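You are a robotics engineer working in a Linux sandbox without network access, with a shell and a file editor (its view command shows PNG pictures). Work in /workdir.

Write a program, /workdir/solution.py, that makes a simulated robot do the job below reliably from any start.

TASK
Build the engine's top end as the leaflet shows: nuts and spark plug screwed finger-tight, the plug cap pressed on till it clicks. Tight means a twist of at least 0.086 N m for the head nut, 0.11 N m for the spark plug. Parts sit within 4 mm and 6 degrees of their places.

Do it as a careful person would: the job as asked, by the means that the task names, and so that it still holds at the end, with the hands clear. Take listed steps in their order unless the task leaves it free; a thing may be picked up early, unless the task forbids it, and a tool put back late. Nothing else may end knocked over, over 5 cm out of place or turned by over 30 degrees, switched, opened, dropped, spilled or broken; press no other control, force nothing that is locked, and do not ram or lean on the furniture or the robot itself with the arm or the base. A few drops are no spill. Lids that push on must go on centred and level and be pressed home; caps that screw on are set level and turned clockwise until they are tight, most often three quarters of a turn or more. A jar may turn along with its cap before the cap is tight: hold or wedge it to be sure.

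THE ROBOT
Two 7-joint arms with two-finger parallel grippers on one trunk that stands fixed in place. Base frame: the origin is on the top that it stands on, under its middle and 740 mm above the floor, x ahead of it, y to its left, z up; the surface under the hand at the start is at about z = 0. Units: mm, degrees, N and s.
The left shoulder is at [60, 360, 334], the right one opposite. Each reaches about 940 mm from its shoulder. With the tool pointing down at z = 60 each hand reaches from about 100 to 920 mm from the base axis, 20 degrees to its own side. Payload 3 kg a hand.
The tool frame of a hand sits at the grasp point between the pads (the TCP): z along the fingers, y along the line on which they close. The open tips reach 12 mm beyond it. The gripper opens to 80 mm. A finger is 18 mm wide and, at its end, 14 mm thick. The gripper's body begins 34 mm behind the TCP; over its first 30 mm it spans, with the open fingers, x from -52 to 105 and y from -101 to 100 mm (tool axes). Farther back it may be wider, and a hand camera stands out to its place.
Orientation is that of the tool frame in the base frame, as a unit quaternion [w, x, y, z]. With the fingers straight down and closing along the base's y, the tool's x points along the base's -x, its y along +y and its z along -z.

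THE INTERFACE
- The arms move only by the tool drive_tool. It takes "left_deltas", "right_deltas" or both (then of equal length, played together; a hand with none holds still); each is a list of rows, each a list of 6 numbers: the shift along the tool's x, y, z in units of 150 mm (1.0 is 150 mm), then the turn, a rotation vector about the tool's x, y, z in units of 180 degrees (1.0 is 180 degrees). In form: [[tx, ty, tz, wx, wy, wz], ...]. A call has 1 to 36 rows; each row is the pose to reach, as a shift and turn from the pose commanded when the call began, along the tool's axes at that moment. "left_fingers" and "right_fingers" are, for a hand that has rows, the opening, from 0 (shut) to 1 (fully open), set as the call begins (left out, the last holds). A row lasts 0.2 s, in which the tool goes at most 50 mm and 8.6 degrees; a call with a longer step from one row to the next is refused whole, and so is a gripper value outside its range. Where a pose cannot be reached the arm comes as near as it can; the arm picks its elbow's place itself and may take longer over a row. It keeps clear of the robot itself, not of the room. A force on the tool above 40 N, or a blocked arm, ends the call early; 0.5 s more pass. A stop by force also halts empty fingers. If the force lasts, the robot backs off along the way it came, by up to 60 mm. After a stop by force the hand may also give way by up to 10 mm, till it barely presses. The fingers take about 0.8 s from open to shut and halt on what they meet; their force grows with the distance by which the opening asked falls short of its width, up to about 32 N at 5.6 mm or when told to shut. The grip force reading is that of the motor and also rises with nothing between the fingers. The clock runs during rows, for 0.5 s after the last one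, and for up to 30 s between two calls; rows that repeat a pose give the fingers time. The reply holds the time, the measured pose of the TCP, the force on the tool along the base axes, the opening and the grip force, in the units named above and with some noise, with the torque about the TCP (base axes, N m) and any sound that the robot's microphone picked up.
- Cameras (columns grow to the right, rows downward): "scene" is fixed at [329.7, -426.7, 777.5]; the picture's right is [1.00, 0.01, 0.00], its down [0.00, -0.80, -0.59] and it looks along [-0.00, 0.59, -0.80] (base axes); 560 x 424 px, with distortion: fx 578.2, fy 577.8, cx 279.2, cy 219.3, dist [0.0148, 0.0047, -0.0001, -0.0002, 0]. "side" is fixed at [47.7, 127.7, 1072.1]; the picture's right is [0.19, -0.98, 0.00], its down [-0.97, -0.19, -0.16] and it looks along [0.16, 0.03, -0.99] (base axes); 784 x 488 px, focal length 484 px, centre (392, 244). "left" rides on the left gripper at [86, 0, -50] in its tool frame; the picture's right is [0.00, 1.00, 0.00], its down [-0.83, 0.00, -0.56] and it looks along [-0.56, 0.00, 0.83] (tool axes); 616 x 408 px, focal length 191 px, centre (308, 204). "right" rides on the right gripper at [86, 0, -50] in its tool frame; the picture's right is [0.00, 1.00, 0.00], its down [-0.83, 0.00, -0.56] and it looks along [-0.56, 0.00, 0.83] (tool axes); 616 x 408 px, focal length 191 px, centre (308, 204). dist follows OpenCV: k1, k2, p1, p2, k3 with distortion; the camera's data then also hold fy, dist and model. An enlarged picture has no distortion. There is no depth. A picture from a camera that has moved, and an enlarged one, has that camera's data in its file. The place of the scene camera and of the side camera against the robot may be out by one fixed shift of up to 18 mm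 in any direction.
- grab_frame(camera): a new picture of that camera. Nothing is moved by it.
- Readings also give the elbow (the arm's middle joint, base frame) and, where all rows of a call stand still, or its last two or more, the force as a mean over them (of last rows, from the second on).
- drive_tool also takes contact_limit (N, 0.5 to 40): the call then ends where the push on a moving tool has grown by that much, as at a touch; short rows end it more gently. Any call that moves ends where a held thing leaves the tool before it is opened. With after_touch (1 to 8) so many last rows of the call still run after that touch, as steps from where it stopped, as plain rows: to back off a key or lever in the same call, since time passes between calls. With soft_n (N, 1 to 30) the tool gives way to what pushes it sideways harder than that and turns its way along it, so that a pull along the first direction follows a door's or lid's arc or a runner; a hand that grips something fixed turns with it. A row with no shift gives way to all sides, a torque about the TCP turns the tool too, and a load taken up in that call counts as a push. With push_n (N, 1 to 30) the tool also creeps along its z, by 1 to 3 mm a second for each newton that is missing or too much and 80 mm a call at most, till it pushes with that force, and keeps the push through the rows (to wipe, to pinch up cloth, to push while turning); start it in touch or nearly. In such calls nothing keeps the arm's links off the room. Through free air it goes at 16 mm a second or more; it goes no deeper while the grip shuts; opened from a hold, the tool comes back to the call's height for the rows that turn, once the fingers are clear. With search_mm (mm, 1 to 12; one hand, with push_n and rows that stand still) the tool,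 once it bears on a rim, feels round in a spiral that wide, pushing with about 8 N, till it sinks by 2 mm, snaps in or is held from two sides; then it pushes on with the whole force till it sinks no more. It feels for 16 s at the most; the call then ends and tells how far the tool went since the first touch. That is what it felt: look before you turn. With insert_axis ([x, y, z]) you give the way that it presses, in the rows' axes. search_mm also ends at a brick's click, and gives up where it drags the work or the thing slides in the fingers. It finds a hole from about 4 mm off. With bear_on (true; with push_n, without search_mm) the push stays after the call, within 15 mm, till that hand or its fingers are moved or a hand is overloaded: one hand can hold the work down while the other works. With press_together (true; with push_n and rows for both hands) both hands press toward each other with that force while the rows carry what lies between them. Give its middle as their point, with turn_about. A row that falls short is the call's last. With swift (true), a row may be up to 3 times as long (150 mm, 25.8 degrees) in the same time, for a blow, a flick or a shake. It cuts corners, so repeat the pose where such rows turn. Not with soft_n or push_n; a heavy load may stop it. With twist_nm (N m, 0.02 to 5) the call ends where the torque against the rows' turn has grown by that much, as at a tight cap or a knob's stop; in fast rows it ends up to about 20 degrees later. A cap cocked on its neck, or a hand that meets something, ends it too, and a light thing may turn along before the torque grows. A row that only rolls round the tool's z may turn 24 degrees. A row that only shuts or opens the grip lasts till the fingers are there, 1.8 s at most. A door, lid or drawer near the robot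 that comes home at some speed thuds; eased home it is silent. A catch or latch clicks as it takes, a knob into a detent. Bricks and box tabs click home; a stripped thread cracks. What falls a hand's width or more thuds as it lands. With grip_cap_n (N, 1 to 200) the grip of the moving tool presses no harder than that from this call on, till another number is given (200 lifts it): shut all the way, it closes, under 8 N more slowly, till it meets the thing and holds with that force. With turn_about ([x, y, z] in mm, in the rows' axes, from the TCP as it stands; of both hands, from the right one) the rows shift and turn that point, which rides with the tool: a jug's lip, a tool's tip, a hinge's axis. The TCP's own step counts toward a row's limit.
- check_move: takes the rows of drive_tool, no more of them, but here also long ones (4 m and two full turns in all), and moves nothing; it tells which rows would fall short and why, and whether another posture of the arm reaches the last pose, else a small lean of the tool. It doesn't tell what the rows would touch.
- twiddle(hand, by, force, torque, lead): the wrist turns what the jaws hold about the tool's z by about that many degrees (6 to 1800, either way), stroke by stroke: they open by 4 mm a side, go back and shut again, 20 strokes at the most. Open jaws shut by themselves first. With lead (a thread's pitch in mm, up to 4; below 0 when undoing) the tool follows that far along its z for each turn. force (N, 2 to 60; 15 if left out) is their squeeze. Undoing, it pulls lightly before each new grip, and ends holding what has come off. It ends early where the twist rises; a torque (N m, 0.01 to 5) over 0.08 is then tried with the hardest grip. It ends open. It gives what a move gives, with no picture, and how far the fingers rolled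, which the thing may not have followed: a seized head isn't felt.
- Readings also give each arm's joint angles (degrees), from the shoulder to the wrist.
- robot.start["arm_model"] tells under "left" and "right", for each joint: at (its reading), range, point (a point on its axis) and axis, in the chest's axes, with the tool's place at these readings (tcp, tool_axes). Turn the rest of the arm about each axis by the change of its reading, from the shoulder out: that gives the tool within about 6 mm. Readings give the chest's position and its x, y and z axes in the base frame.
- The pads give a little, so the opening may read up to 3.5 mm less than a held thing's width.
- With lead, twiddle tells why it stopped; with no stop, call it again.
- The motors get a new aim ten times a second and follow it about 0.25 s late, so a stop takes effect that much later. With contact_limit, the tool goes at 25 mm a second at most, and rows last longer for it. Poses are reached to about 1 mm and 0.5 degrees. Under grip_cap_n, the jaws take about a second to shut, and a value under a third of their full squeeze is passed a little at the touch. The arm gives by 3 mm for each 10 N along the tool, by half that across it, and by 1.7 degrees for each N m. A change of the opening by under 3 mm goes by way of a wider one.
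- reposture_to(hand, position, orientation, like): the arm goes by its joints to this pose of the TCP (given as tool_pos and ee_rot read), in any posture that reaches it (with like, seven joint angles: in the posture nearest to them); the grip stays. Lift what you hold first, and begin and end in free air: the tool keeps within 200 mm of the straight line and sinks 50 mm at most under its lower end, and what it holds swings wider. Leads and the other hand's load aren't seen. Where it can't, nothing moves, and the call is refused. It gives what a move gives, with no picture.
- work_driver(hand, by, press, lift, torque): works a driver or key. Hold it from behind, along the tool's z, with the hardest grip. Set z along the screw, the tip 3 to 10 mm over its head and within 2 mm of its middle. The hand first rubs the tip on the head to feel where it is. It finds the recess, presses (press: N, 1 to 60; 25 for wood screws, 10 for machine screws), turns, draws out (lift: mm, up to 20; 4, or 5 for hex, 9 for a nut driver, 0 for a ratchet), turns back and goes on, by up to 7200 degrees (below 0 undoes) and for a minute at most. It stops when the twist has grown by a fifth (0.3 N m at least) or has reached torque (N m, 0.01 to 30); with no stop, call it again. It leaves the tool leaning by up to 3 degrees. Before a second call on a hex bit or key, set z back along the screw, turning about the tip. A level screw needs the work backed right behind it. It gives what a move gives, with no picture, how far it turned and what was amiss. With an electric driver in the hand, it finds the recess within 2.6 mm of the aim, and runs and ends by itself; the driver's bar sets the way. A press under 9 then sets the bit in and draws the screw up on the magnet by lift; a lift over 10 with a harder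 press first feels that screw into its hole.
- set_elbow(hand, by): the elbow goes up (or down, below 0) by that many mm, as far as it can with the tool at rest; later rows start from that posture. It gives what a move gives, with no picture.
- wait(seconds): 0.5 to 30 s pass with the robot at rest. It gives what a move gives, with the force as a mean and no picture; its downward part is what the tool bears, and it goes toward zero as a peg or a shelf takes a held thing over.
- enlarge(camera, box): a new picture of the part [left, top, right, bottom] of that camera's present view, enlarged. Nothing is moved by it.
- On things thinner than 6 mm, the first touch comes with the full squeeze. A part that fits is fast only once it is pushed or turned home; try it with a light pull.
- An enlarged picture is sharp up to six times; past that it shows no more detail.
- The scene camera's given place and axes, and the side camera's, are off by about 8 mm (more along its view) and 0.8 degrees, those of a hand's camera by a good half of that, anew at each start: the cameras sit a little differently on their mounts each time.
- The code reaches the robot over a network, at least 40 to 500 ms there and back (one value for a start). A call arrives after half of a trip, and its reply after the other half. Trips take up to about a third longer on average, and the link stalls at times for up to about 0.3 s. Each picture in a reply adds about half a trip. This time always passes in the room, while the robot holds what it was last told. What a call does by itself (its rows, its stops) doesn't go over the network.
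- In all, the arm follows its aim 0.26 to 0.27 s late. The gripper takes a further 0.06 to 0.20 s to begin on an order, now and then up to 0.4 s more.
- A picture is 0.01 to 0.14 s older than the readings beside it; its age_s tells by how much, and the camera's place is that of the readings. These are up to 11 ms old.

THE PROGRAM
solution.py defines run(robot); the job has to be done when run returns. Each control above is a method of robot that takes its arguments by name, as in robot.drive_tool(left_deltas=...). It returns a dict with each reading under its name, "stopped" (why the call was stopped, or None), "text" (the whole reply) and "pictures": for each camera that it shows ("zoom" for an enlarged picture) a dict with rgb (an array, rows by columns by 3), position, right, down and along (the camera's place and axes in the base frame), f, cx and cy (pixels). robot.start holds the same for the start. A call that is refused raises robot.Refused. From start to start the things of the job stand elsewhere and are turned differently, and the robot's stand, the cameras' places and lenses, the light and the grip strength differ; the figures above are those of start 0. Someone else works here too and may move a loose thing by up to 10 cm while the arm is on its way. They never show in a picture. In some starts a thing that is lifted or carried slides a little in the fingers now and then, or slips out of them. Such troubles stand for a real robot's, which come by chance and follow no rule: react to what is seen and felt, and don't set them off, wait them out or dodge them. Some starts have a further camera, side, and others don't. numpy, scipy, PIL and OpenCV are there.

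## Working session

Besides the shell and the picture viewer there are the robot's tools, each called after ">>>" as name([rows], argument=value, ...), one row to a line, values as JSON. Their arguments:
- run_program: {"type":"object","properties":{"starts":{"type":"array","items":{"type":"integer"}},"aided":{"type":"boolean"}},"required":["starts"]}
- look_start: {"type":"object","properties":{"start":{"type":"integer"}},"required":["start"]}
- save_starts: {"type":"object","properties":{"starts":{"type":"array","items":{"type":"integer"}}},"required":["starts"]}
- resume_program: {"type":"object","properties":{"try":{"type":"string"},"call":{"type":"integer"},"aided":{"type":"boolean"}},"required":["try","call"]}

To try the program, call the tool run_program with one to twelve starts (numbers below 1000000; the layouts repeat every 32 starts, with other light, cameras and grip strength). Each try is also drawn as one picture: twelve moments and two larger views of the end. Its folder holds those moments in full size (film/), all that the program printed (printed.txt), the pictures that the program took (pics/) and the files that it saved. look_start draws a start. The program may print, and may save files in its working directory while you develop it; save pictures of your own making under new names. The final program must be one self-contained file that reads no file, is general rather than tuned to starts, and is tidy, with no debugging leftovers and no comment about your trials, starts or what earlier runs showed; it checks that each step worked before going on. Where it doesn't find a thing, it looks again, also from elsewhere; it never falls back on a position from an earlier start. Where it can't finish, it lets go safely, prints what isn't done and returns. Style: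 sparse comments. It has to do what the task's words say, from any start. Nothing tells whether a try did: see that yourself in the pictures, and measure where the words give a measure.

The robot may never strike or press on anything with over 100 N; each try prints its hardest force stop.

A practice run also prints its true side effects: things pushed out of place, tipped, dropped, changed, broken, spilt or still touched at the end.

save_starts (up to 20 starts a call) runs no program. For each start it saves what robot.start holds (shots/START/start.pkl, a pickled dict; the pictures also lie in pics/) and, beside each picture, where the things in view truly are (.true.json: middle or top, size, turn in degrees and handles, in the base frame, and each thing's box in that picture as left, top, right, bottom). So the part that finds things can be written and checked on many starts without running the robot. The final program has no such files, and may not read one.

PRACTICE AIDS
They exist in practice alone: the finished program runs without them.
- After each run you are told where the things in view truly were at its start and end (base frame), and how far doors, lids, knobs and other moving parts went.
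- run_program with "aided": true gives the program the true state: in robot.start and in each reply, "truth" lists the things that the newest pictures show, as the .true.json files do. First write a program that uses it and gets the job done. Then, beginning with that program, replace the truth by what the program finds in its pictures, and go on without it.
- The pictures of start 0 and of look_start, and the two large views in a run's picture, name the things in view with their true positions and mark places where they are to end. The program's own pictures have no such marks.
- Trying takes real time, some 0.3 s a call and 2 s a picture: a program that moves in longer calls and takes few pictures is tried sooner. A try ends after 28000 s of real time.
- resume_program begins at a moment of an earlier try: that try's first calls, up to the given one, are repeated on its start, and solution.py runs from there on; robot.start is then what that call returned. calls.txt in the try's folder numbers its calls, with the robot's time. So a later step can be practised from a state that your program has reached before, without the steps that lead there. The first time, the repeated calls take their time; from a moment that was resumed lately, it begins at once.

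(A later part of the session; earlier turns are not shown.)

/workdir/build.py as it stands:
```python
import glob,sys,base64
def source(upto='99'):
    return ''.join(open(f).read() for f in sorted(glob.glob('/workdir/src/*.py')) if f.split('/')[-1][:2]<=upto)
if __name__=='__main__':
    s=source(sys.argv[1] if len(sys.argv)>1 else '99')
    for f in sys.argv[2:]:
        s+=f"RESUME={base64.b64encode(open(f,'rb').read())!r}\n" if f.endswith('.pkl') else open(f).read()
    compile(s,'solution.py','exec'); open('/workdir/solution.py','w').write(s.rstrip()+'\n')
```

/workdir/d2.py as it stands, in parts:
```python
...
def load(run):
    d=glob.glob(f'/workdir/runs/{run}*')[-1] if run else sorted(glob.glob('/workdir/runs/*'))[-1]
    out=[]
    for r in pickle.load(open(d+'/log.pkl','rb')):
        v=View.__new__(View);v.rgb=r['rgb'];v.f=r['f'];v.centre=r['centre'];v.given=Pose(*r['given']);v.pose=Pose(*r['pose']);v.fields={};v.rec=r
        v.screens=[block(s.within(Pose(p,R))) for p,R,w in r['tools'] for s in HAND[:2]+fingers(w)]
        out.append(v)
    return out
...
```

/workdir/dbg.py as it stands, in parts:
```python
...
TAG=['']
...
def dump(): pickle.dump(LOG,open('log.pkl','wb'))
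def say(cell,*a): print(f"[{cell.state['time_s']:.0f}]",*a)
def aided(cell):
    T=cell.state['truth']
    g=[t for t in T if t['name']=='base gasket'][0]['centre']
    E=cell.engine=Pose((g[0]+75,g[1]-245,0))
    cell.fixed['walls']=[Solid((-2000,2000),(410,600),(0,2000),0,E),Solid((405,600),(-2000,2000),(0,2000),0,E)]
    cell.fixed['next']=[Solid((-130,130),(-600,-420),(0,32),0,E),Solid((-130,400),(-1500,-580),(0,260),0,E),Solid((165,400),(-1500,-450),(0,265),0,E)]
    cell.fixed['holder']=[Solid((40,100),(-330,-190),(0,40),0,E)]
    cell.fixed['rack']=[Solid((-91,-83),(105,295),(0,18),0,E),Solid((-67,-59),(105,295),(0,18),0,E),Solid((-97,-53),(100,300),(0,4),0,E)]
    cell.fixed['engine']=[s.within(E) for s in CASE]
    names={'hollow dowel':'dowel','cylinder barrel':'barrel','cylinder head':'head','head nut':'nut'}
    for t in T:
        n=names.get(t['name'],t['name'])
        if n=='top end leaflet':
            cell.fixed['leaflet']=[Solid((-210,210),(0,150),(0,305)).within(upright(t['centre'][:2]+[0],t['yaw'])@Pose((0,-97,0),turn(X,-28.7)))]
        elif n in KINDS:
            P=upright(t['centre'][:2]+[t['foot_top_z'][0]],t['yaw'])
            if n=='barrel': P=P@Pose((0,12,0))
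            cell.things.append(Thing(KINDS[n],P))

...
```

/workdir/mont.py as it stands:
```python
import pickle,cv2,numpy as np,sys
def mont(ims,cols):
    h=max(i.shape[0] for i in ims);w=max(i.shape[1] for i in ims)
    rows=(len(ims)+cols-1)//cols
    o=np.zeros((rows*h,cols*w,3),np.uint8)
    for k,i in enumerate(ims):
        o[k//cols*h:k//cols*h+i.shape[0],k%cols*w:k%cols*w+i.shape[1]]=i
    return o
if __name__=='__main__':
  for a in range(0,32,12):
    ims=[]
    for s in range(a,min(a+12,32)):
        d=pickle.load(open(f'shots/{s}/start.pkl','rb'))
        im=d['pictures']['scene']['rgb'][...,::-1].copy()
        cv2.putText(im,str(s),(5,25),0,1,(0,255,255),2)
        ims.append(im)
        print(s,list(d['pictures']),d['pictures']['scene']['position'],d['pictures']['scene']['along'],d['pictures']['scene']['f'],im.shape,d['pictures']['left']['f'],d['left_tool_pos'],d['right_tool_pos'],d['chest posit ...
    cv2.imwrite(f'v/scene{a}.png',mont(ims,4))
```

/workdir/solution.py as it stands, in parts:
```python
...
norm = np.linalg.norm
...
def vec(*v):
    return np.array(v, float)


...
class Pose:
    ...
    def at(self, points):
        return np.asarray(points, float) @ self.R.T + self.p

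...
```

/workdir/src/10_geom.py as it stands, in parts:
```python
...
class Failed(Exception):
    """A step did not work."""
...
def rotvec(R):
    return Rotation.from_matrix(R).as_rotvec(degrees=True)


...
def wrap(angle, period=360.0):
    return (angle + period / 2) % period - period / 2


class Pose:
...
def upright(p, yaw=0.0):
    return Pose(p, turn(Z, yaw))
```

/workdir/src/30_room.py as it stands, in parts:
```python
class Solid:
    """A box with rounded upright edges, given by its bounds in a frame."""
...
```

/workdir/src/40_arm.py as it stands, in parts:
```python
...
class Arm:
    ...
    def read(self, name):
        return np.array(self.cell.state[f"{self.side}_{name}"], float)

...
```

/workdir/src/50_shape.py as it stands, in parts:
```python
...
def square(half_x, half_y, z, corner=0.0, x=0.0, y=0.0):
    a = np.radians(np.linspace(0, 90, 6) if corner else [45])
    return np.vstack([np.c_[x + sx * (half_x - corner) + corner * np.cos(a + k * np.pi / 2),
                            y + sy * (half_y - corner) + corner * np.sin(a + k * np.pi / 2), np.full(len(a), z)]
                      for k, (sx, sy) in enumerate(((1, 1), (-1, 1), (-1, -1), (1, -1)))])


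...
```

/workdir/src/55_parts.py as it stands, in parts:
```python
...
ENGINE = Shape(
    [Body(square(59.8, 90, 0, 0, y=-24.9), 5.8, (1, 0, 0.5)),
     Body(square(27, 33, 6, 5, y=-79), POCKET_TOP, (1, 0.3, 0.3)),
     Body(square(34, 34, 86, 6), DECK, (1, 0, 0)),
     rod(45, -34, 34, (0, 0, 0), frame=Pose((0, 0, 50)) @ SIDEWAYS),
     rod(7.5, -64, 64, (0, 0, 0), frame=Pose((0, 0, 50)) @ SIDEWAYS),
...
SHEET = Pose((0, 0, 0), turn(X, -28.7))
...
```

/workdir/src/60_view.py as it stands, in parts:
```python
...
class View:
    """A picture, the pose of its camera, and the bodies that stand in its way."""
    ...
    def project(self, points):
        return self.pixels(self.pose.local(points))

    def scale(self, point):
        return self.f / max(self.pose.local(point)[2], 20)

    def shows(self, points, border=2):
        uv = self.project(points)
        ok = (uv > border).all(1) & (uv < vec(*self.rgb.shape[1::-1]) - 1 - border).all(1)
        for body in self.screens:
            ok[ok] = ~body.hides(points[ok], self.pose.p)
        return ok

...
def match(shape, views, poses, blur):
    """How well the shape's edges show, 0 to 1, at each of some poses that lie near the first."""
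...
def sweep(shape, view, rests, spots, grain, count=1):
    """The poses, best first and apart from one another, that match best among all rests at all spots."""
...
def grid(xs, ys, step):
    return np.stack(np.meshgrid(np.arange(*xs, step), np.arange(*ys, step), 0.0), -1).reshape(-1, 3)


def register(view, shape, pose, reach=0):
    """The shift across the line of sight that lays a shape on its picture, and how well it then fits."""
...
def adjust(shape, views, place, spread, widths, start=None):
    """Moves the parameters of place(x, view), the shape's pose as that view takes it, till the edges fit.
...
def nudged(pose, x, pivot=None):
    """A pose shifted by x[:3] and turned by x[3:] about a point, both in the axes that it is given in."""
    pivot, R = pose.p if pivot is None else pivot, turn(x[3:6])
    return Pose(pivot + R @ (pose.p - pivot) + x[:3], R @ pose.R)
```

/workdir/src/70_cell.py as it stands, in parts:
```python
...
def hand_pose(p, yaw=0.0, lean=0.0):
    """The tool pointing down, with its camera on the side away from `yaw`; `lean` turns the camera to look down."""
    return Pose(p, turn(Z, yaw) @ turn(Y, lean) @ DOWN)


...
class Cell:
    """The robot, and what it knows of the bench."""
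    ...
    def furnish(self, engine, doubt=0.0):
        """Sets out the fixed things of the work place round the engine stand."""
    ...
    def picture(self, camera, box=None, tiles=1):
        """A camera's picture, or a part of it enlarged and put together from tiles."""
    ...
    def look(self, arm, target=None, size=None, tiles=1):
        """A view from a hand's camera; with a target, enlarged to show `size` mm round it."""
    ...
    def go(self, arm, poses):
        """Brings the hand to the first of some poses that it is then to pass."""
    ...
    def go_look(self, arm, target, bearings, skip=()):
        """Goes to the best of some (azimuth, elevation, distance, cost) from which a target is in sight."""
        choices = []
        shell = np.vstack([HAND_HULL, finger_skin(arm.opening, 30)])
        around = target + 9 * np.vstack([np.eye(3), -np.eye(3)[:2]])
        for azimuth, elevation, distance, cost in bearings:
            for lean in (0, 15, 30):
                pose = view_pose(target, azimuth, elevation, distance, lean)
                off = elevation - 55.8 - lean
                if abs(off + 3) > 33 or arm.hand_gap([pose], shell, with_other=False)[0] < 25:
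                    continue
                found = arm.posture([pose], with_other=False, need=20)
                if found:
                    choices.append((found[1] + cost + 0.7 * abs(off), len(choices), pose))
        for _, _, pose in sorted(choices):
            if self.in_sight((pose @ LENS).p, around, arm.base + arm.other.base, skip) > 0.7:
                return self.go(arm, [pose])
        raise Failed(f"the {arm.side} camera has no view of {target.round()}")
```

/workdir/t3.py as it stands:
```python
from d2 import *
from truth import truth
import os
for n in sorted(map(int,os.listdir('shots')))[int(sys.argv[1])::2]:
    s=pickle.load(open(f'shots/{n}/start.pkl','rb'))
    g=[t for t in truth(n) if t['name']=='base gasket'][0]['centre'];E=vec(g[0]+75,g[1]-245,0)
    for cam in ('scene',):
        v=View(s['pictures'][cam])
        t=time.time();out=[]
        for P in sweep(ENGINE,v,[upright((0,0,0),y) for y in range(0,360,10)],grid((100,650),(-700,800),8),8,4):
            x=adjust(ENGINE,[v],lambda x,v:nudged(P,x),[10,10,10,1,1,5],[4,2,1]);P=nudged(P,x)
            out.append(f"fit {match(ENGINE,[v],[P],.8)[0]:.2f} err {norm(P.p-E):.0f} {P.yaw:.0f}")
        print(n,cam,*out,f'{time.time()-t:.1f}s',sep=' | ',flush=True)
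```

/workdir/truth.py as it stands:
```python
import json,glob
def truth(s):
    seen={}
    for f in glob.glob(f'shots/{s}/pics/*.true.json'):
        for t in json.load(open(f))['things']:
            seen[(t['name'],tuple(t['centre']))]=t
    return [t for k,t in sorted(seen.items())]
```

View /workdir/shots/61/pics/000_scene.png

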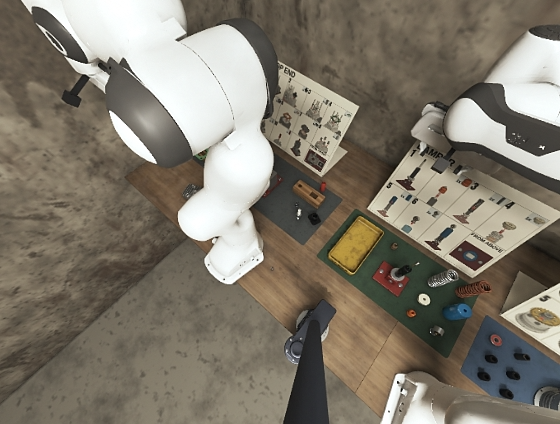

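```bash
cd /workdir; sed -i "s/for cam in ('scene',):/for cam in [c for c in ('side','left','right') if c in s['pictures']]:/; s/8,4):/8,2):/" t3.py; (python3 t3.py 0 > /tmp/a & python3 t3.py 1 > /tmp/b; wait); sort -n /tmp/a /tmp/b | awk -F'|' '{printf "%s%s%s|%s\n",$1,$2,$3,$4}' | paste - - - | cut -c1-220; python3 -c "
from d2 import *
ims=[]
for n in (61,29,19):
    s=pickle.load(open(f'shots/{n}/start.pkl','rb'))
    print(s['left_tool_pos'],s['right_tool_pos'],s['left_joint angles'])
    ims+=[cv2.resize(s['pictures'][c]['rgb'][...,::-1],(480,320)) for c in ('side','left','right') if c in s['pictures']]
cv2.imwrite('v/a.png',mont(ims,3))"
```

```text
0  left  fit 0.53 err 8 0 | fit 0.27 err 35 -180 	0  right  fit 0.17 err 470 -48 | fit 0.17 err 578 110 	0  side  fit 0.48 err 17 1 | fit 0.18 err 539 -92 
1  left  fit 0.59 err 7 0 | fit 0.15 err 188 -19 	1  right  fit 0.25 err 512 -92 | fit 0.14 err 117 -99 	1  side  fit 0.53 err 17 0 | fit 0.17 err 623 -76 
2  left  fit 0.20 err 195 -1 | fit 0.20 err 280 -1 	2  right  fit 0.22 err 551 90 | fit 0.13 err 566 105 	2  side  fit 0.48 err 24 1 | fit 0.19 err 833 25 
3  left  fit 0.23 err 165 -5 | fit 0.17 err 150 170 	3  right  fit 0.24 err 546 -91 | fit 0.24 err 487 -90 	3  side  fit 0.19 err 334 -153 | fit 0.41 err 9 0 
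4  left  fit 0.18 err 177 -11 | fit 0.15 err 242 -5 	4  right  fit 0.14 err 460 -176 | fit 0.18 err 556 87 	4  side  fit 0.49 err 6 -0 | fit 0.31 err 37 -178 
5  left  fit 0.17 err 152 -7 | fit 0.18 err 166 170 	5  right  fit 0.18 err 292 101 | fit 0.18 err 555 1 	5  side  fit 0.46 err 22 1 | fit 0.18 err 515 -82 
6  left  fit 0.21 err 196 -178 | fit 0.17 err 167 3 	6  right  fit 0.21 err 613 -180 | fit 0.19 err 558 90 	6  side  fit 0.55 err 14 0 | fit 0.24 err 119 2 
7  left  fit 0.16 err 162 -24 | fit 0.28 err 260 -1 	7  right  fit 0.20 err 583 -91 | fit 0.16 err 543 95 	7  side  fit 0.58 err 14 -0 | fit 0.15 err 518 -101 
8  left  fit 0.15 err 534 -89 | fit 0.12 err 325 20 	8  right  fit 0.25 err 554 90 | fit 0.19 err 253 102 	8  side  fit 0.22 err 354 -53 | fit 0.20 err 278 -104 
9  left  fit 0.14 err 521 -109 | fit 0.14 err 459 -9 	9  right  fit 0.15 err 291 115 | fit 0.16 err 563 89 	9  side  fit 0.50 err 17 1 | fit 0.20 err 489 90 
10  left  fit 0.53 err 6 0 | fit 0.22 err 197 -1 	10  right  fit 0.26 err 563 90 | fit 0.22 err 586 -90 	10  side  fit 0.44 err 12 -1 | fit 0.22 err 312 -168 
11  left  fit 0.53 err 15 0 | fit 0.19 err 137 -1 	11  right  fit 0.20 err 576 -89 | fit 0.20 err 308 95 	11  side  fit 0.45 err 4 -0 | fit 0.24 err 38 -177 
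12  left  fit 0.19 err 172 -1 | fit 0.53 err 16 0 	12  right  fit 0.13 err 308 -1 | fit 0.15 err 463 -180 	12  side  fit 0.25 err 270 154 | fit 0.39 err 4 0 
13  left  fit 0.45 err 12 1 | fit 0.22 err 122 2 	13  right  fit 0.16 err 544 -89 | fit 0.10 err 580 33 	13  side  fit 0.46 err 14 1 | fit 0.16 err 757 45 
14  left  fit 0.54 err 2 -0 | fit 0.19 err 110 -2 	14  right  fit 0.21 err 521 -88 | fit 0.17 err 459 -92 	14  side  fit 0.47 err 14 -1 | fit 0.27 err 43 -179 
15  left  fit 0.23 err 222 -180 | fit 0.20 err 147 -9 	15  right  fit 0.14 err 573 110 | fit 0.21 err 445 3 	15  side  fit 0.43 err 16 0 | fit 0.25 err 174 -171 
16  left  fit 0.56 err 8 0 | fit 0.24 err 41 180 	16  right  fit 0.20 err 530 -90 | fit 0.14 err 609 9 	16  side  fit 0.19 err 287 139 | fit 0.29 err 4 1 
17  left  fit 0.59 err 12 0 | fit 0.17 err 133 -87 	17  right  fit 0.17 err 302 97 | fit 0.24 err 555 90 	17  side  fit 0.46 err 21 1 | fit 0.16 err 504 -96 
18  left  fit 0.57 err 7 -0 | fit 0.27 err 40 179 	18  right  fit 0.17 err 506 -83 | fit 0.53 err 8 -0 	18  side  fit 0.50 err 11 -0 | fit 0.15 err 515 -93 
19  left  fit 0.49 err 6 -0 | fit 0.30 err 520 -90 	19  right  fit 0.15 err 358 -9 | fit 0.18 err 780 1 	19  side  fit 0.23 err 1030 -92 | fit 0.41 err 13 0 
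20  left  fit 0.15 err 166 -18 | fit 0.13 err 463 -111 	20  right  fit 0.24 err 591 -90 | fit 0.23 err 620 -180 	20  side  fit 0.49 err 16 0 | fit 0.21 err 628 -90 
21  left  fit 0.17 err 164 -178 | fit 0.14 err 371 -165 	21  right  fit 0.19 err 516 -84 | fit 0.15 err 107 -97 	21  side  fit 0.54 err 25 0 | fit 0.13 err 124 5 
22  left  fit 0.12 err 298 -164 | fit 0.15 err 262 -38 	22  right  fit 0.16 err 326 109 | fit 0.13 err 551 82 	22  side  fit 0.41 err 10 -1 | fit 0.15 err 331 -145 
23  left  fit 0.21 err 190 -0 | fit 0.17 err 271 -13 	23  right  fit 0.19 err 534 -91 | fit 0.19 err 583 -91 	23  side  fit 0.49 err 27 1 | fit 0.23 err 694 1 
24  left  fit 0.54 err 12 0 | fit 0.18 err 143 -2 	24  right  fit 0.14 err 581 111 | fit 0.18 err 530 -89 	24  side  fit 0.27 err 326 -163 | fit 0.44 err 15 0 
25  left  fit 0.19 err 603 112 | fit 0.15 err 506 162 	25  right  fit 0.21 err 491 -178 | fit 0.19 err 222 177 	25  side  fit 0.31 err 31 -179 | fit 0.23 err 221 -171 
26  left  fit 0.51 err 4 0 | fit 0.29 err 37 -179 	26  right  fit 0.52 err 12 0 | fit 0.19 err 510 -88 	26  side  fit 0.52 err 20 1 | fit 0.17 err 545 -88 
27  left  fit 0.22 err 162 -19 | fit 0.13 err 123 -172 	27  right  fit 0.27 err 561 90 | fit 0.15 err 505 169 	27  side  fit 0.45 err 15 -0 | fit 0.29 err 59 179 
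28  left  fit 0.15 err 312 -82 | fit 0.24 err 197 -0 	28  right  fit 0.22 err 565 -0 | fit 0.18 err 608 179 	28  side  fit 0.32 err 322 -167 | fit 0.28 err 227 -170 
29  left  fit 0.32 err 27 0 | fit 0.18 err 521 84 	29  right  fit 0.11 err 369 60 | fit 0.12 err 734 171 	29  side  fit 0.24 err 1014 -85 | fit 0.22 err 916 179 
30  left  fit 0.55 err 3 -0 | fit 0.28 err 47 -180 	30  right  fit 0.19 err 274 -1 | fit 0.11 err 582 126 	30  side  fit 0.51 err 15 1 | fit 0.17 err 541 -93 
31  left  fit 0.50 err 7 0 | fit 0.22 err 449 -87 	31  right  fit 0.18 err 454 -46 | fit 0.18 err 530 -4 	31  side  fit 0.50 err 21 1 | fit 0.16 err 598 -148 
32  left  fit 0.53 err 12 -0 | fit 0.23 err 37 -179 	32  right  fit 0.19 err 612 17 | fit 0.15 err 533 159 	32  side  fit 0.48 err 21 1 | fit 0.19 err 511 -94 
36  left  fit 0.20 err 146 1 | fit 0.21 err 120 -1 	36  right  fit 0.13 err 545 -5 | fit 0.15 err 594 175 	36  side  fit 0.48 err 22 1 | fit 0.19 err 520 90 
37  left  fit 0.18 err 259 179 | fit 0.10 err 276 -178 	37  right  fit 0.17 err 549 2 | fit 0.16 err 595 178 	37  side  fit 0.46 err 18 1 | fit 0.19 err 501 -90 
61  left  fit 0.39 err 11 1 | fit 0.20 err 465 -90 	61  right  fit 0.20 err 342 0 | fit 0.16 err 383 -177 	61  side  fit 0.43 err 11 0 | fit 0.33 err 26 -180 
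64  left  fit 0.53 err 2 0 | fit 0.24 err 43 -177 	64  right  fit 0.19 err 538 -89 | fit 0.17 err 469 -45 	64  side  fit 0.49 err 18 0 | fit 0.21 err 59 180 
68  left  fit 0.21 err 209 1 | fit 0.20 err 277 -8 	68  right  fit 0.25 err 555 90 | fit 0.16 err 287 95 	68  side  fit 0.52 err 17 1 | fit 0.20 err 633 -179 
[68.4, 779.8, 385.6] [485.2, 8.9, 367.7] [-86.8, -24.5, -1.8, 135.8, -0.8, 68.6, -88.1]
[68.3, 779.6, 342.8] [636.6, 23.0, 337.6] [-88.6, -22.7, -0.2, 140.7, -0.1, 62.0, -88.8]
[435.6, 483.2, 414.4] [575.5, 1.0, 408.2] [-12.4, -29.7, -4.8, 135.8, -2.5, 73.8, -15.9]
```

View /workdir/v/a.png

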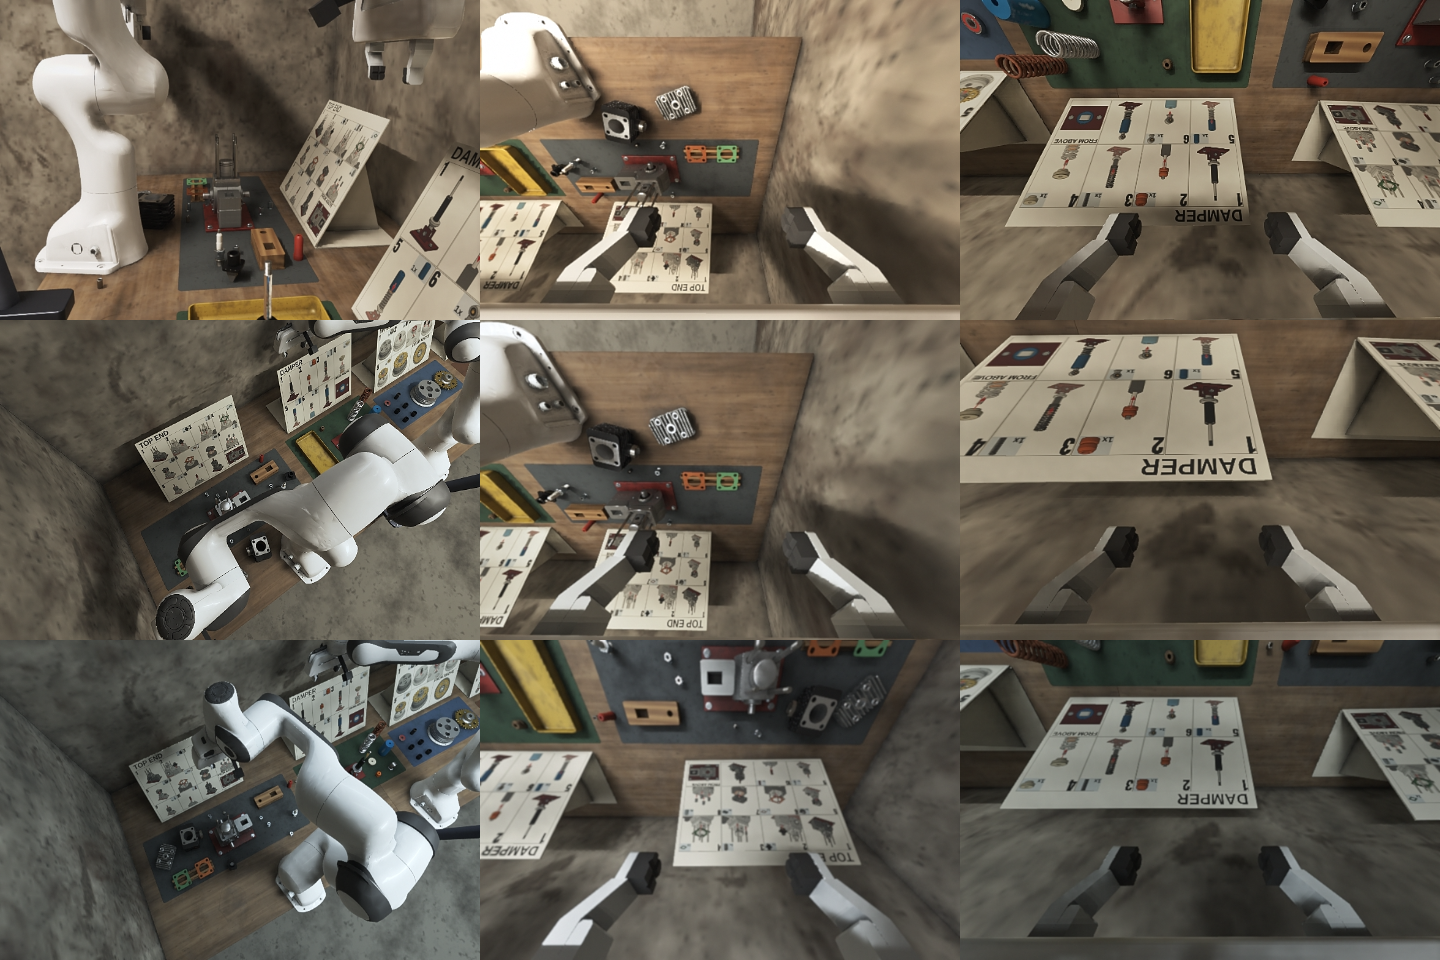

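```bash
cd /workdir; cat > src/75_find.py <<'E'
BENCH = (-310, 250), (-440, 400)
LOOKOUTS = [(-30, 170), (-30, -200), (90, 0), (-170, -60), (60, 280), (60, -330), (-190, 260), (-190, -330)]


def find_engine(cell):
    """The crankcase's rough pose, from whichever camera shows it."""
    rests = [upright((0, 0, 0), yaw) for yaw in range(0, 360, 10)]
    cameras = [c for c in ("scene", "left", "side", "right") if c in cell.robot.start["pictures"]]
    for arm in [None] + cell.arms:
        if arm:
            cell.go(arm, [hand_pose((330, 0.7 * arm.shoulder[1], 480), 0, 20)])
        for camera in [arm.side, "scene"] if arm else cameras:
            wide, found = View(cell.picture(camera)), [(0, None)]
            for pose in sweep(ENGINE, wide, rests, grid((100, 650), (-700, 800), 8), 8, 3):
                middle, size = pose.at((0, -25, 90)), vec(*wide.rgb.shape[1::-1])
                half = size / 2 * np.clip(290 * wide.scale(middle) / size[1], 1 / 6, 0.9)
                centre = np.clip(wide.project(middle), half, size - half)
                view = View(cell.picture(camera, np.r_[centre - half, centre + half]))
                pose = nudged(pose, adjust(ENGINE, [view], lambda x, _: nudged(pose, x), (10, 10, 10, 1, 1, 5), (4, 2, 1, 0.7)))
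                found.append((match(ENGINE, [view], [pose], 0.7)[0] * view.shows(pose.at(ENGINE.points)).mean(), pose))
            score, pose = max(found, key=lambda f: f[0])
            if score > 0.4:
                return upright(pose.p * vec(1, 1, 0), pose.yaw)
    raise Failed("the crankcase was not found")


def calibrate(cell, arm):
    """Finds how a camera truly sits on its hand, and the engine's exact pose, from views all round it."""
    engine, views, target = cell.engine, [], cell.engine.at((0, -25, 100))
    near = np.degrees(np.arctan2(*(arm.shoulder - target)[1::-1]))
    for azimuth, elevation in ((near - 75, 55), (near - 30, 88), (near, 50), (near + 75, 55), (near + 140, 70)):
        if cell.go_look(arm, target, [(azimuth + d, elevation + e, r, 2 * abs(d) + 2 * abs(e) + abs(r - 280) / 2)
                                      for d in (0, -20, 20, -40, 40) for e in (0, -15, 15) for r in (280, 360)], ("engine",)):
            views.append(cell.look(arm, target, 240))
    if len(views) < 3:
        return False

    def place(x, view):
        return view.pose @ (view.given @ nudged(Pose(), x[:6])).inv @ nudged(engine, np.r_[x[6:9], 0, 0, x[9]])

    def misses(x):
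        return np.concatenate([x / spread] + [(v.project(place(x, v).at(corners)) - uv).ravel() / 8 for v, uv in zip(views, seen)])

    spread = vec(6, 6, 8, 0.7, 0.7, 0.7, 25, 25, 0.7, 2)
    corners = square(25, 55, 0, y=-30)
    corners = np.vstack([corners, corners * 0.5 + 200 * Z])
    seen = [view.project((engine + register(view, ENGINE, engine, 55)[0]).at(corners)) for view in views]
    x = least_squares(misses, np.zeros(10), loss="soft_l1").x
    x = adjust(ENGINE, views, place, spread, (2.5, 1.5, 0.8, 0.4, 0.25, 0.25), x)
    arm.mount = nudged(Pose(), x[:6])
    arm.engine = nudged(engine, np.r_[x[6:9], 0, 0, x[9]])
    arm.fits = [match(ENGINE, [v], [place(x, v)], 0.3)[0] for v in views]
    return np.sum(np.array(arm.fits) > 0.35) >= 3


def prepare(cell):
    """Finds the engine and makes the hands' cameras ready."""
    cell.fixed["unseen"] = [Solid((0, 2000), (-2000, 2000), (0, 280))]
    engine = find_engine(cell)
    cell.furnish(engine, 35)
    cell.fixed["unseen"] = [Solid(*BENCH, (0, 75), 0, engine),
                            Solid((-340, 340), (0, 300), (0, 310), 0, engine @ upright((90, 0, 0), -90) @ SHEET)]
    for arm in sorted(cell.arms, key=lambda a: norm(a.shoulder - engine.p)):
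        for _ in range(1 if cell.ready else 2):
            if calibrate(cell, arm):
                cell.ready.append(arm)
                cell.furnish(cell.ready[0].engine)
                break
    if not cell.ready:
        raise Failed("the crankcase could not be measured")


E
python3 - <<'E'
p='/workdir/src/70_cell.py';s=open(p).read()
s=s.replace('''        """Goes to the best of some (azimuth, elevation, distance, cost) from which a target is in sight."""''','''        """Goes to the best of some (azimuth, elevation, distance, cost) from which a target is in sight, if there is one."""''')
s=s.replace('''                return self.go(arm, [pose])
        raise Failed(f"the {arm.side} camera has no view of {target.round()}")''','''                self.go(arm, [pose])
                return True
        return False''')
s=s.replace('''        for azimuth, elevation, distance, cost in bearings:
            for lean in (0, 15, 30):
''','''        for azimuth, elevation, distance, cost in sorted(bearings, key=lambda b: b[3]):
            if len(choices) > 24:
                break
            for lean in (0, 15, 30):
''')
open(p,'w').write(s)
p='/workdir/dbg.py';s=open(p).read()
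s=s.replace("def aided(cell):","def aided(cell,engine=True):")
a=s.index("    E=cell.engine=Pose(");b=s.index("    names=")
s=s[:a]+"    if engine: cell.furnish(Pose((g[0]+75,g[1]-245,0)));cell.ready=list(cell.arms)\n    cell.fixed.pop('unseen',None)\n"+s[b:]
s=s.replace("    T=cell.state['truth']\n","    T=cell.robot.start['truth']\n")
open(p,'w').write(s)
E
cat > c1.py <<'E'
def run(robot):
    try:
        t=time.time();cell=Cell(robot)
        _m=match
        def m2(shape,views,poses,blur):
            r=_m(shape,views,poses,blur)
            if blur==.7: print('  engine cand',r,poses[0].p,poses[0].yaw)
            return r
        globals()['match']=m2
        prepare(cell)
        for a in cell.arms: say(cell,a.side,a in cell.ready,np.array(getattr(a,'fits',[])),a.mount.p,rotvec(a.mount.R),*((a.engine.p,a.engine.yaw) if a in cell.ready else ()),time.time()-t)
        for k,(x,y) in enumerate(LOOKOUTS[:4]):
            TAG[0]=f'survey {k}'
            target=cell.engine.at((x,y,0))
            for arm in sorted(cell.ready,key=lambda a:norm(a.shoulder-target)):
                if cell.go_look(arm,target,[(a,e,r,(90-e)*4+abs(r-430)+abs(wrap(a,180))/2) for a in range(0,360,30) for e in (90,80) for r in (430,480,380)],('engine',)):
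                    v=cell.look(arm,target,520,2 if k>1 else 3);v.rec['engine']=(cell.engine.p,cell.engine.R);v.rec['truth']=cell.state.get('truth');say(cell,k,arm.side,v.f,v.pose.p,time.time()-t);break
        cell.look(arm)
    finally: dump()
E
python3 build.py 89 dbg.py c1.py
```

```text
(no output)
```

>>> run_program(starts=[61,4,9,14], aided=true)

```text
start 61: the program crashed; ended at 42 s after 24 calls; force stops 0; side effects: none; picture: runs/019_start61/film.png
truly, at the start (base frame, mm): hollow dowel middle [217.0, 509.0, 8.0], turned 175.0 degrees; hollow dowel middle [59.0, 219.0, 8.0], turned -20.0 degrees; base gasket middle [245.0, 800.0, 19.0], turned -90.0 degrees; head gasket middle [245.0, 700.0, 19.0], turned -90.0 degrees; cylinder barrel middle [134.0, 520.0, 33.0], turned 164.0 degrees; cylinder head middle [88.0, 660.0, 12.0], turned -72.0 degrees; reed valve middle [305.0, 221.0, 25.0], turned 68.0 degrees; head nut middle [320.0, 318.0, 9.0], turned 54.0 degrees; head nut middle [413.0, 545.0, 9.0], turned 20.0 degrees; head nut middle [218.0, 594.0, 9.0], turned -175.0 degrees; head nut middle [446.0, 585.0, 9.0], turned -125.0 degrees; spark plug middle [282.0, 278.0, 36.0], turned -173.0 degrees; plug cap middle [447.0, 284.0, 25.0], turned -105.0 degrees; damper leaflet middle [584.0, -115.0, 133.0], turned -90.0 degrees; perished bump stop middle [415.0, -65.0, 10.0], turned -90.0 degrees; scrap tray middle [325.0, 45.0, 15.0], turned -90.0 degrees
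truly, at the end (base frame, mm): hollow dowel middle [217.0, 509.0, 8.0], turned 175.0 degrees; hollow dowel middle [59.0, 219.0, 8.0], turned -20.0 degrees; base gasket middle [245.0, 800.0, 19.0], turned -90.0 degrees; head gasket middle [245.0, 700.0, 19.0], turned -90.0 degrees; cylinder barrel middle [134.0, 520.0, 33.0], turned 164.0 degrees; cylinder head middle [88.0, 660.0, 12.0], turned -72.0 degrees; reed valve middle [305.0, 221.0, 25.0], turned 68.0 degrees; head nut middle [320.0, 318.0, 9.0], turned 54.0 degrees; head nut middle [413.0, 545.0, 9.0], turned 20.0 degrees; head nut middle [218.0, 594.0, 9.0], turned -175.0 degrees; head nut middle [446.0, 585.0, 9.0], turned -125.0 degrees; spark plug middle [282.0, 278.0, 36.0], turned -173.0 degrees; plug cap middle [447.0, 284.0, 25.0], turned -105.0 degrees; scrap tray middle [325.0, 45.0, 15.0], turned -90.0 degrees; top end leaflet middle [596.0, 531.0, 133.0], turned -92.0 degrees
  engine cand [0.2] [266.8  -16.44  -2.95] -0.24648049777325778
  engine cand [0.24] [257.59  75.83  38.58] 90.09181611745193
  engine cand [0.17] [580.11 391.14  10.49] 87.52706386911045
  engine cand [0.44] [309.94 563.92   9.2 ] 0.4061628509757763
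  engine cand [0.22] [399.89  46.95  -6.57] -93.16815404189664
  engine cand [0.17] [541.39  72.    11.4 ] 86.78292445611052
Traceback (most recent call last):
  File "solution.py", line 1169, in run
    prepare(cell)
    ~~~~~~~^^^^^^
  File "solution.py", line 1021, in prepare
    if calibrate(cell, arm):
       ~~~~~~~~~^^^^^^^^^^^
  File "solution.py", line 988, in calibrate
    if cell.go_look(arm, target, [(azimuth + d, elevation + e, r, 2 * abs(d) + 2 * abs(e) + abs(r - 280) / 2)
       ~~~~~~~~~~~~^^^^^^^^^^^^^^^^^^^^^^^^^^^^^^^^^^^^^^^^^^^^^^^^^^^^^^^^^^^^^^^^^^^^^^^^^^^^^^^^^^^^^^^^^^
  File "solution.py", line 952, in go_look
    self.go(arm, [pose])
    ~~~~~~~^^^^^^^^^^^^^
  File "solution.py", line 931, in go
    arm.travel(plan[1])
    ~~~~~~~~~~^^^^^^^^^
  File "solution.py", line 372, in travel
    reply = self.cell.call("reposture_to", hand=self.side, position=pose.p.tolist(), like=q.tolist(),
  File "solution.py", line 1142, in call
    return _call(self,control,**a)
  File "solution.py", line 822, in call
    raise Failed(f"{control} was refused: {refusal}") from None
<run_path>.Failed: reposture_to was refused: it found no way there; nothing moved

start 4: the program ran to its end; ended at 109 s after 75 calls; force stops 0; side effects: none; picture: runs/019_start4/film.png
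truly, at the start (base frame, mm): hollow dowel middle [207.0, -209.0, 8.0], turned 112.0 degrees; base gasket middle [245.0, 400.0, 19.0], turned -90.0 degrees; head gasket middle [245.0, 300.0, 19.0], turned -90.0 degrees; cylinder barrel middle [376.0, 317.0, 33.0], turned -1.0 degrees; cylinder head middle [385.0, 449.0, 12.0], turned 138.0 degrees; reed valve middle [220.0, -114.0, 25.0], turned 112.0 degrees; head nut middle [392.0, 89.0, 9.0], turned -115.0 degrees; head nut middle [432.0, 61.0, 9.0], turned 51.0 degrees; head nut middle [117.0, 4.0, 9.0], turned -158.0 degrees; head nut middle [103.0, -68.0, 9.0], turned -177.0 degrees; spark plug middle [385.0, -108.0, 40.0], turned 28.0 degrees; plug cap middle [208.0, 83.0, 25.0], turned 62.0 degrees; top end leaflet middle [597.0, 127.0, 133.0], turned -94.0 degrees
truly, at the end (base frame, mm): hollow dowel middle [207.0, -209.0, 8.0], turned 112.0 degrees; hollow dowel middle [197.0, 135.0, 8.0], turned 107.0 degrees; base gasket middle [245.0, 400.0, 19.0], turned -90.0 degrees; head gasket middle [245.0, 300.0, 19.0], turned -90.0 degrees; cylinder barrel middle [376.0, 317.0, 33.0], turned -1.0 degrees; cylinder head middle [385.0, 449.0, 12.0], turned 138.0 degrees; reed valve middle [220.0, -114.0, 25.0], turned 112.0 degrees; head nut middle [392.0, 89.0, 9.0], turned -115.0 degrees; head nut middle [432.0, 61.0, 9.0], turned 51.0 degrees; head nut middle [117.0, 4.0, 9.0], turned -158.0 degrees; head nut middle [103.0, -68.0, 9.0], turned -177.0 degrees; spark plug middle [385.0, -108.0, 40.0], turned 28.0 degrees; plug cap middle [208.0, 83.0, 25.0], turned 62.0 degrees; scrap tray middle [325.0, -355.0, 15.0], turned -90.0 degrees
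  engine cand [0.56] [296.34 142.6    4.82] -0.013626544344268724
  engine cand [0.15] [ 612.71 -104.3    -1.53] 4.5970346532875626
  engine cand [0.13] [ 564.78 -115.5   -20.27] 15.576303597647344
[60] left True [0.62 0.63 0.57 0.61 0.66] [ 3.73 -2.94  2.26] [-0.02 -0.1   0.64] [319.8  154.54  -0.73] -0.22996938843902373 74.00714111328125
[60] right True [0.57 0.61 0.58 0.56 0.57] [ 0.35 -0.1  12.15] [ 0.39 -0.14 -0.16] [320.35 155.02  -0.12] -0.06893607621847837 74.00757646560669
[76] 0 left 1001.2 [287.46 327.75 426.34] 92.20827269554138
[87] 1 right 977.3 [290.6  -45.12 417.98] 104.42999005317688
[96] 2 left 667.7 [405.25 155.66 426.83] 110.67241096496582
[106] 3 left 667.8 [147.02  99.12 426.53] 120.70062804222107

start 9: the program ran to its end; ended at 95 s after 77 calls; force stops 0; side effects: none; picture: runs/019_start9/film.png
truly, at the start (base frame, mm): hollow dowel middle [211.0, 43.0, 8.0], turned 48.0 degrees; hollow dowel middle [401.0, 222.0, 8.0], turned -97.0 degrees; base gasket middle [245.0, 400.0, 19.0], turned -90.0 degrees; head gasket middle [245.0, 300.0, 19.0], turned -90.0 degrees; cylinder barrel middle [363.0, 332.0, 33.0], turned -74.0 degrees; cylinder head middle [427.0, 475.0, 12.0], turned 130.0 degrees; reed valve middle [301.0, -231.0, 25.0], turned 25.0 degrees; head nut middle [259.0, -76.0, 9.0], turned -28.0 degrees; head nut middle [457.0, -105.0, 9.0], turned 150.0 degrees; head nut middle [470.0, -249.0, 9.0], turned -33.0 degrees; head nut middle [277.0, -15.0, 9.0], turned 152.0 degrees; spark plug middle [379.0, 125.0, 42.0], turned -69.0 degrees; plug cap middle [323.0, -94.0, 25.0], turned -32.0 degrees; top end leaflet middle [601.0, 160.0, 133.0], turned -83.0 degrees; damper leaflet middle [584.0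, -515.0, 133.0], turned -90.0 degrees
truly, at the end (base frame, mm): hollow dowel middle [211.0, 43.0, 8.0], turned 48.0 degrees; hollow dowel middle [401.0, 222.0, 8.0], turned -97.0 degrees; base gasket middle [245.0, 400.0, 19.0], turned -90.0 degrees; head gasket middle [245.0, 300.0, 19.0], turned -90.0 degrees; cylinder barrel middle [363.0, 332.0, 33.0], turned -74.0 degrees; cylinder head middle [427.0, 475.0, 12.0], turned 130.0 degrees; reed valve middle [301.0, -231.0, 25.0], turned 25.0 degrees; head nut middle [259.0, -76.0, 9.0], turned -28.0 degrees; head nut middle [457.0, -105.0, 9.0], turned 150.0 degrees; head nut middle [470.0, -249.0, 9.0], turned -33.0 degrees; head nut middle [277.0, -15.0, 9.0], turned 152.0 degrees; spark plug middle [379.0, 125.0, 42.0], turned -69.0 degrees; plug cap middle [323.0, -94.0, 25.0], turned -32.0 degrees; scrap tray middle [325.0, -355.0, 15.0], turned -90.0 degrees
  engine cand [0.52] [325.78 153.43   6.17] -0.26883055501898945
  engine cand [0.17] [141.71 251.56  -7.19] -1.4100623179534522
  engine cand [0.21] [ 408.99 -170.81   -8.67] 0.01279277640452646
[55] left True [0.57 0.61 0.6  0.61 0.6 ] [ 2.23 -2.24  6.03] [-0.2   0.09  0.18] [320.45 154.53  -1.24] 0.0629132678986575 68.21431374549866
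[55] right True [0.6  0.62 0.6  0.54 0.56] [1.92 0.18 1.37] [0.24 0.03 0.2 ] [319.21 154.86   0.59] 0.060040986544445826 68.21495270729065
[69] 0 left 992.0 [288.92 326.33 422.32] 85.59030604362488
[77] 1 right 1003.8 [291.49 -42.99 428.35] 95.67892289161682
[87] 2 left 660.2 [409.42 156.43 421.81] 103.50678896903992
[93] 3 left 661.0 [149.99  96.33 422.13] 109.75127124786377

start 14: the program ran to its end; ended at 85 s after 78 calls; force stops 0; side effects: none; picture: runs/019_start14/film.png
truly, at the start (base frame, mm): hollow dowel middle [118.0, 69.0, 8.0], turned -150.0 degrees; hollow dowel middle [415.0, 154.0, 8.0], turned 46.0 degrees; base gasket middle [245.0, 400.0, 19.0], turned -90.0 degrees; head gasket middle [245.0, 300.0, 19.0], turned -90.0 degrees; cylinder barrel middle [260.0, 505.0, 33.0], turned -7.0 degrees; cylinder head middle [412.0, 459.0, 12.0], turned -77.0 degrees; reed valve middle [221.0, 199.0, 25.0], turned 35.0 degrees; head nut middle [470.0, -124.0, 9.0], turned -166.0 degrees; head nut middle [224.0, 100.0, 9.0], turned -66.0 degrees; head nut middle [198.0, 7.0, 9.0], turned -175.0 degrees; head nut middle [435.0, 14.0, 9.0], turned 35.0 degrees; spark plug middle [253.0, -250.0, 36.0], turned 72.0 degrees; plug cap middle [391.0, -6.0, 9.0], turned -106.0 degrees; top end leaflet middle [590.0, 124.0, 133.0], turned -92.0 degrees
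truly, at the end (base frame, mm): hollow dowel middle [118.0, 69.0, 8.0], turned -150.0 degrees; hollow dowel middle [415.0, 154.0, 8.0], turned 46.0 degrees; base gasket middle [245.0, 400.0, 19.0], turned -90.0 degrees; head gasket middle [245.0, 300.0, 19.0], turned -90.0 degrees; cylinder barrel middle [260.0, 505.0, 33.0], turned -7.0 degrees; cylinder head middle [412.0, 459.0, 12.0], turned -77.0 degrees; reed valve middle [221.0, 199.0, 25.0], turned 35.0 degrees; head nut middle [470.0, -124.0, 9.0], turned -166.0 degrees; head nut middle [224.0, 100.0, 9.0], turned -66.0 degrees; head nut middle [198.0, 7.0, 9.0], turned -175.0 degrees; head nut middle [435.0, 14.0, 9.0], turned 35.0 degrees; spark plug middle [253.0, -250.0, 36.0], turned 72.0 degrees; plug cap middle [391.0, -6.0, 9.0], turned -106.0 degrees; scrap tray middle [325.0, -355.0, 15.0], turned -90.0 degrees
  engine cand [0.58] [315.74 150.53   3.94] -0.1679991672460602
  engine cand [0.12] [253.17 512.46   8.65] 153.85914763418
  engine cand [0.13] [133.96 525.86  -6.72] 160.08169278595804
[51] left True [0.57 0.63 0.59 0.57 0.61] [ 4.08 -0.04 -4.9 ] [-0.42 -0.05 -0.05] [320.65 155.18  -0.77] -0.05112577177903413 67.69969844818115
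[51] right True [0.61 0.62 0.57 0.57 0.58] [-0.67 -1.2  -3.79] [0.06 0.13 0.18] [319.59 154.67   0.53] 0.10710044501081882 67.70039629936218
[64] 0 left 1016.9 [291.49 328.98 433.89] 83.42266392707825
[72] 1 right 1016.1 [288.63 -45.06 434.1 ] 93.67365884780884
[79] 2 left 677.7 [410.39 159.18 433.68] 100.74712777137756
[84] 3 left 677.7 [150.27  99.27 433.79] 106.93797945976257
```

```bash
cd /workdir; ls runs | tail -5
```

```text
018_start26
019_start14
019_start4
019_start61
019_start9
```

```bash
cd /workdir; tail -8 runs/019_start61/calls.txt | cut -c1-400; head -40 runs/019_start4/calls.txt | cut -c1-200; python3 -c "
from d2 import *
V=load('019_start4')
print([(v.rec['tag'],v.rgb.shape,v.centre) for v in V[-6:]])
cv2.imwrite('v/a.png',V[-5].rgb[::-1,::-1,::-1])
"
```

```text
16 28.3 s drive_tool
17 28.5 s enlarge
18 31.5 s drive_tool
19 31.7 s enlarge
20 35.5 s reposture_to
21 37.4 s reposture_to
22 39.2 s reposture_to
23 42.0 s reposture_to
1 0.2 s grab_frame
2 9.5 s enlarge
3 10.2 s enlarge
4 10.9 s enlarge
5 14.8 s reposture_to
6 15.9 s drive_tool
7 16.4 s enlarge
8 19.3 s drive_tool
9 19.7 s enlarge
10 22.1 s drive_tool
11 22.5 s enlarge
12 26.2 s drive_tool
13 26.6 s enlarge
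14 29.9 s drive_tool
15 30.4 s enlarge
16 34.3 s reposture_to
17 36.2 s reposture_to
18 39.0 s reposture_to
19 40.1 s drive_tool
20 40.5 s enlarge
21 43.4 s drive_tool
22 43.7 s enlarge
23 46.0 s reposture_to
24 47.9 s reposture_to
25 49.2 s drive_tool
26 49.6 s enlarge
27 51.3 s drive_tool
28 53.4 s reposture_to
29 55.5 s reposture_to
30 56.6 s drive_tool
31 57.0 s enlarge
32 60.4 s drive_tool
33 60.8 s enlarge
34 65.4 s reposture_to
35 68.1 s reposture_to
36 70.1 s reposture_to
37 72.0 s reposture_to
38 74.4 s reposture_to
39 75.5 s drive_tool
40 75.9 s enlarge
[('', (408, 616, 3), array([306.6, 317.3], dtype=float32)), ('survey 0', (1224, 1848, 3), array([934.7, 680. ], dtype=float32)), ('survey 1', (1224, 1848, 3), array([923.1, 679.7], dtype=float32)), ('survey 2', (816, 1232, 3), array([621.1, 453.4], dtype=float32)), ('survey 3', (816, 1232, 3), array([620.9, 452.3], dtype=float32)), ('survey 3', (408, 616, 3), array([307.5, 203.5], dtype=float32))]
```

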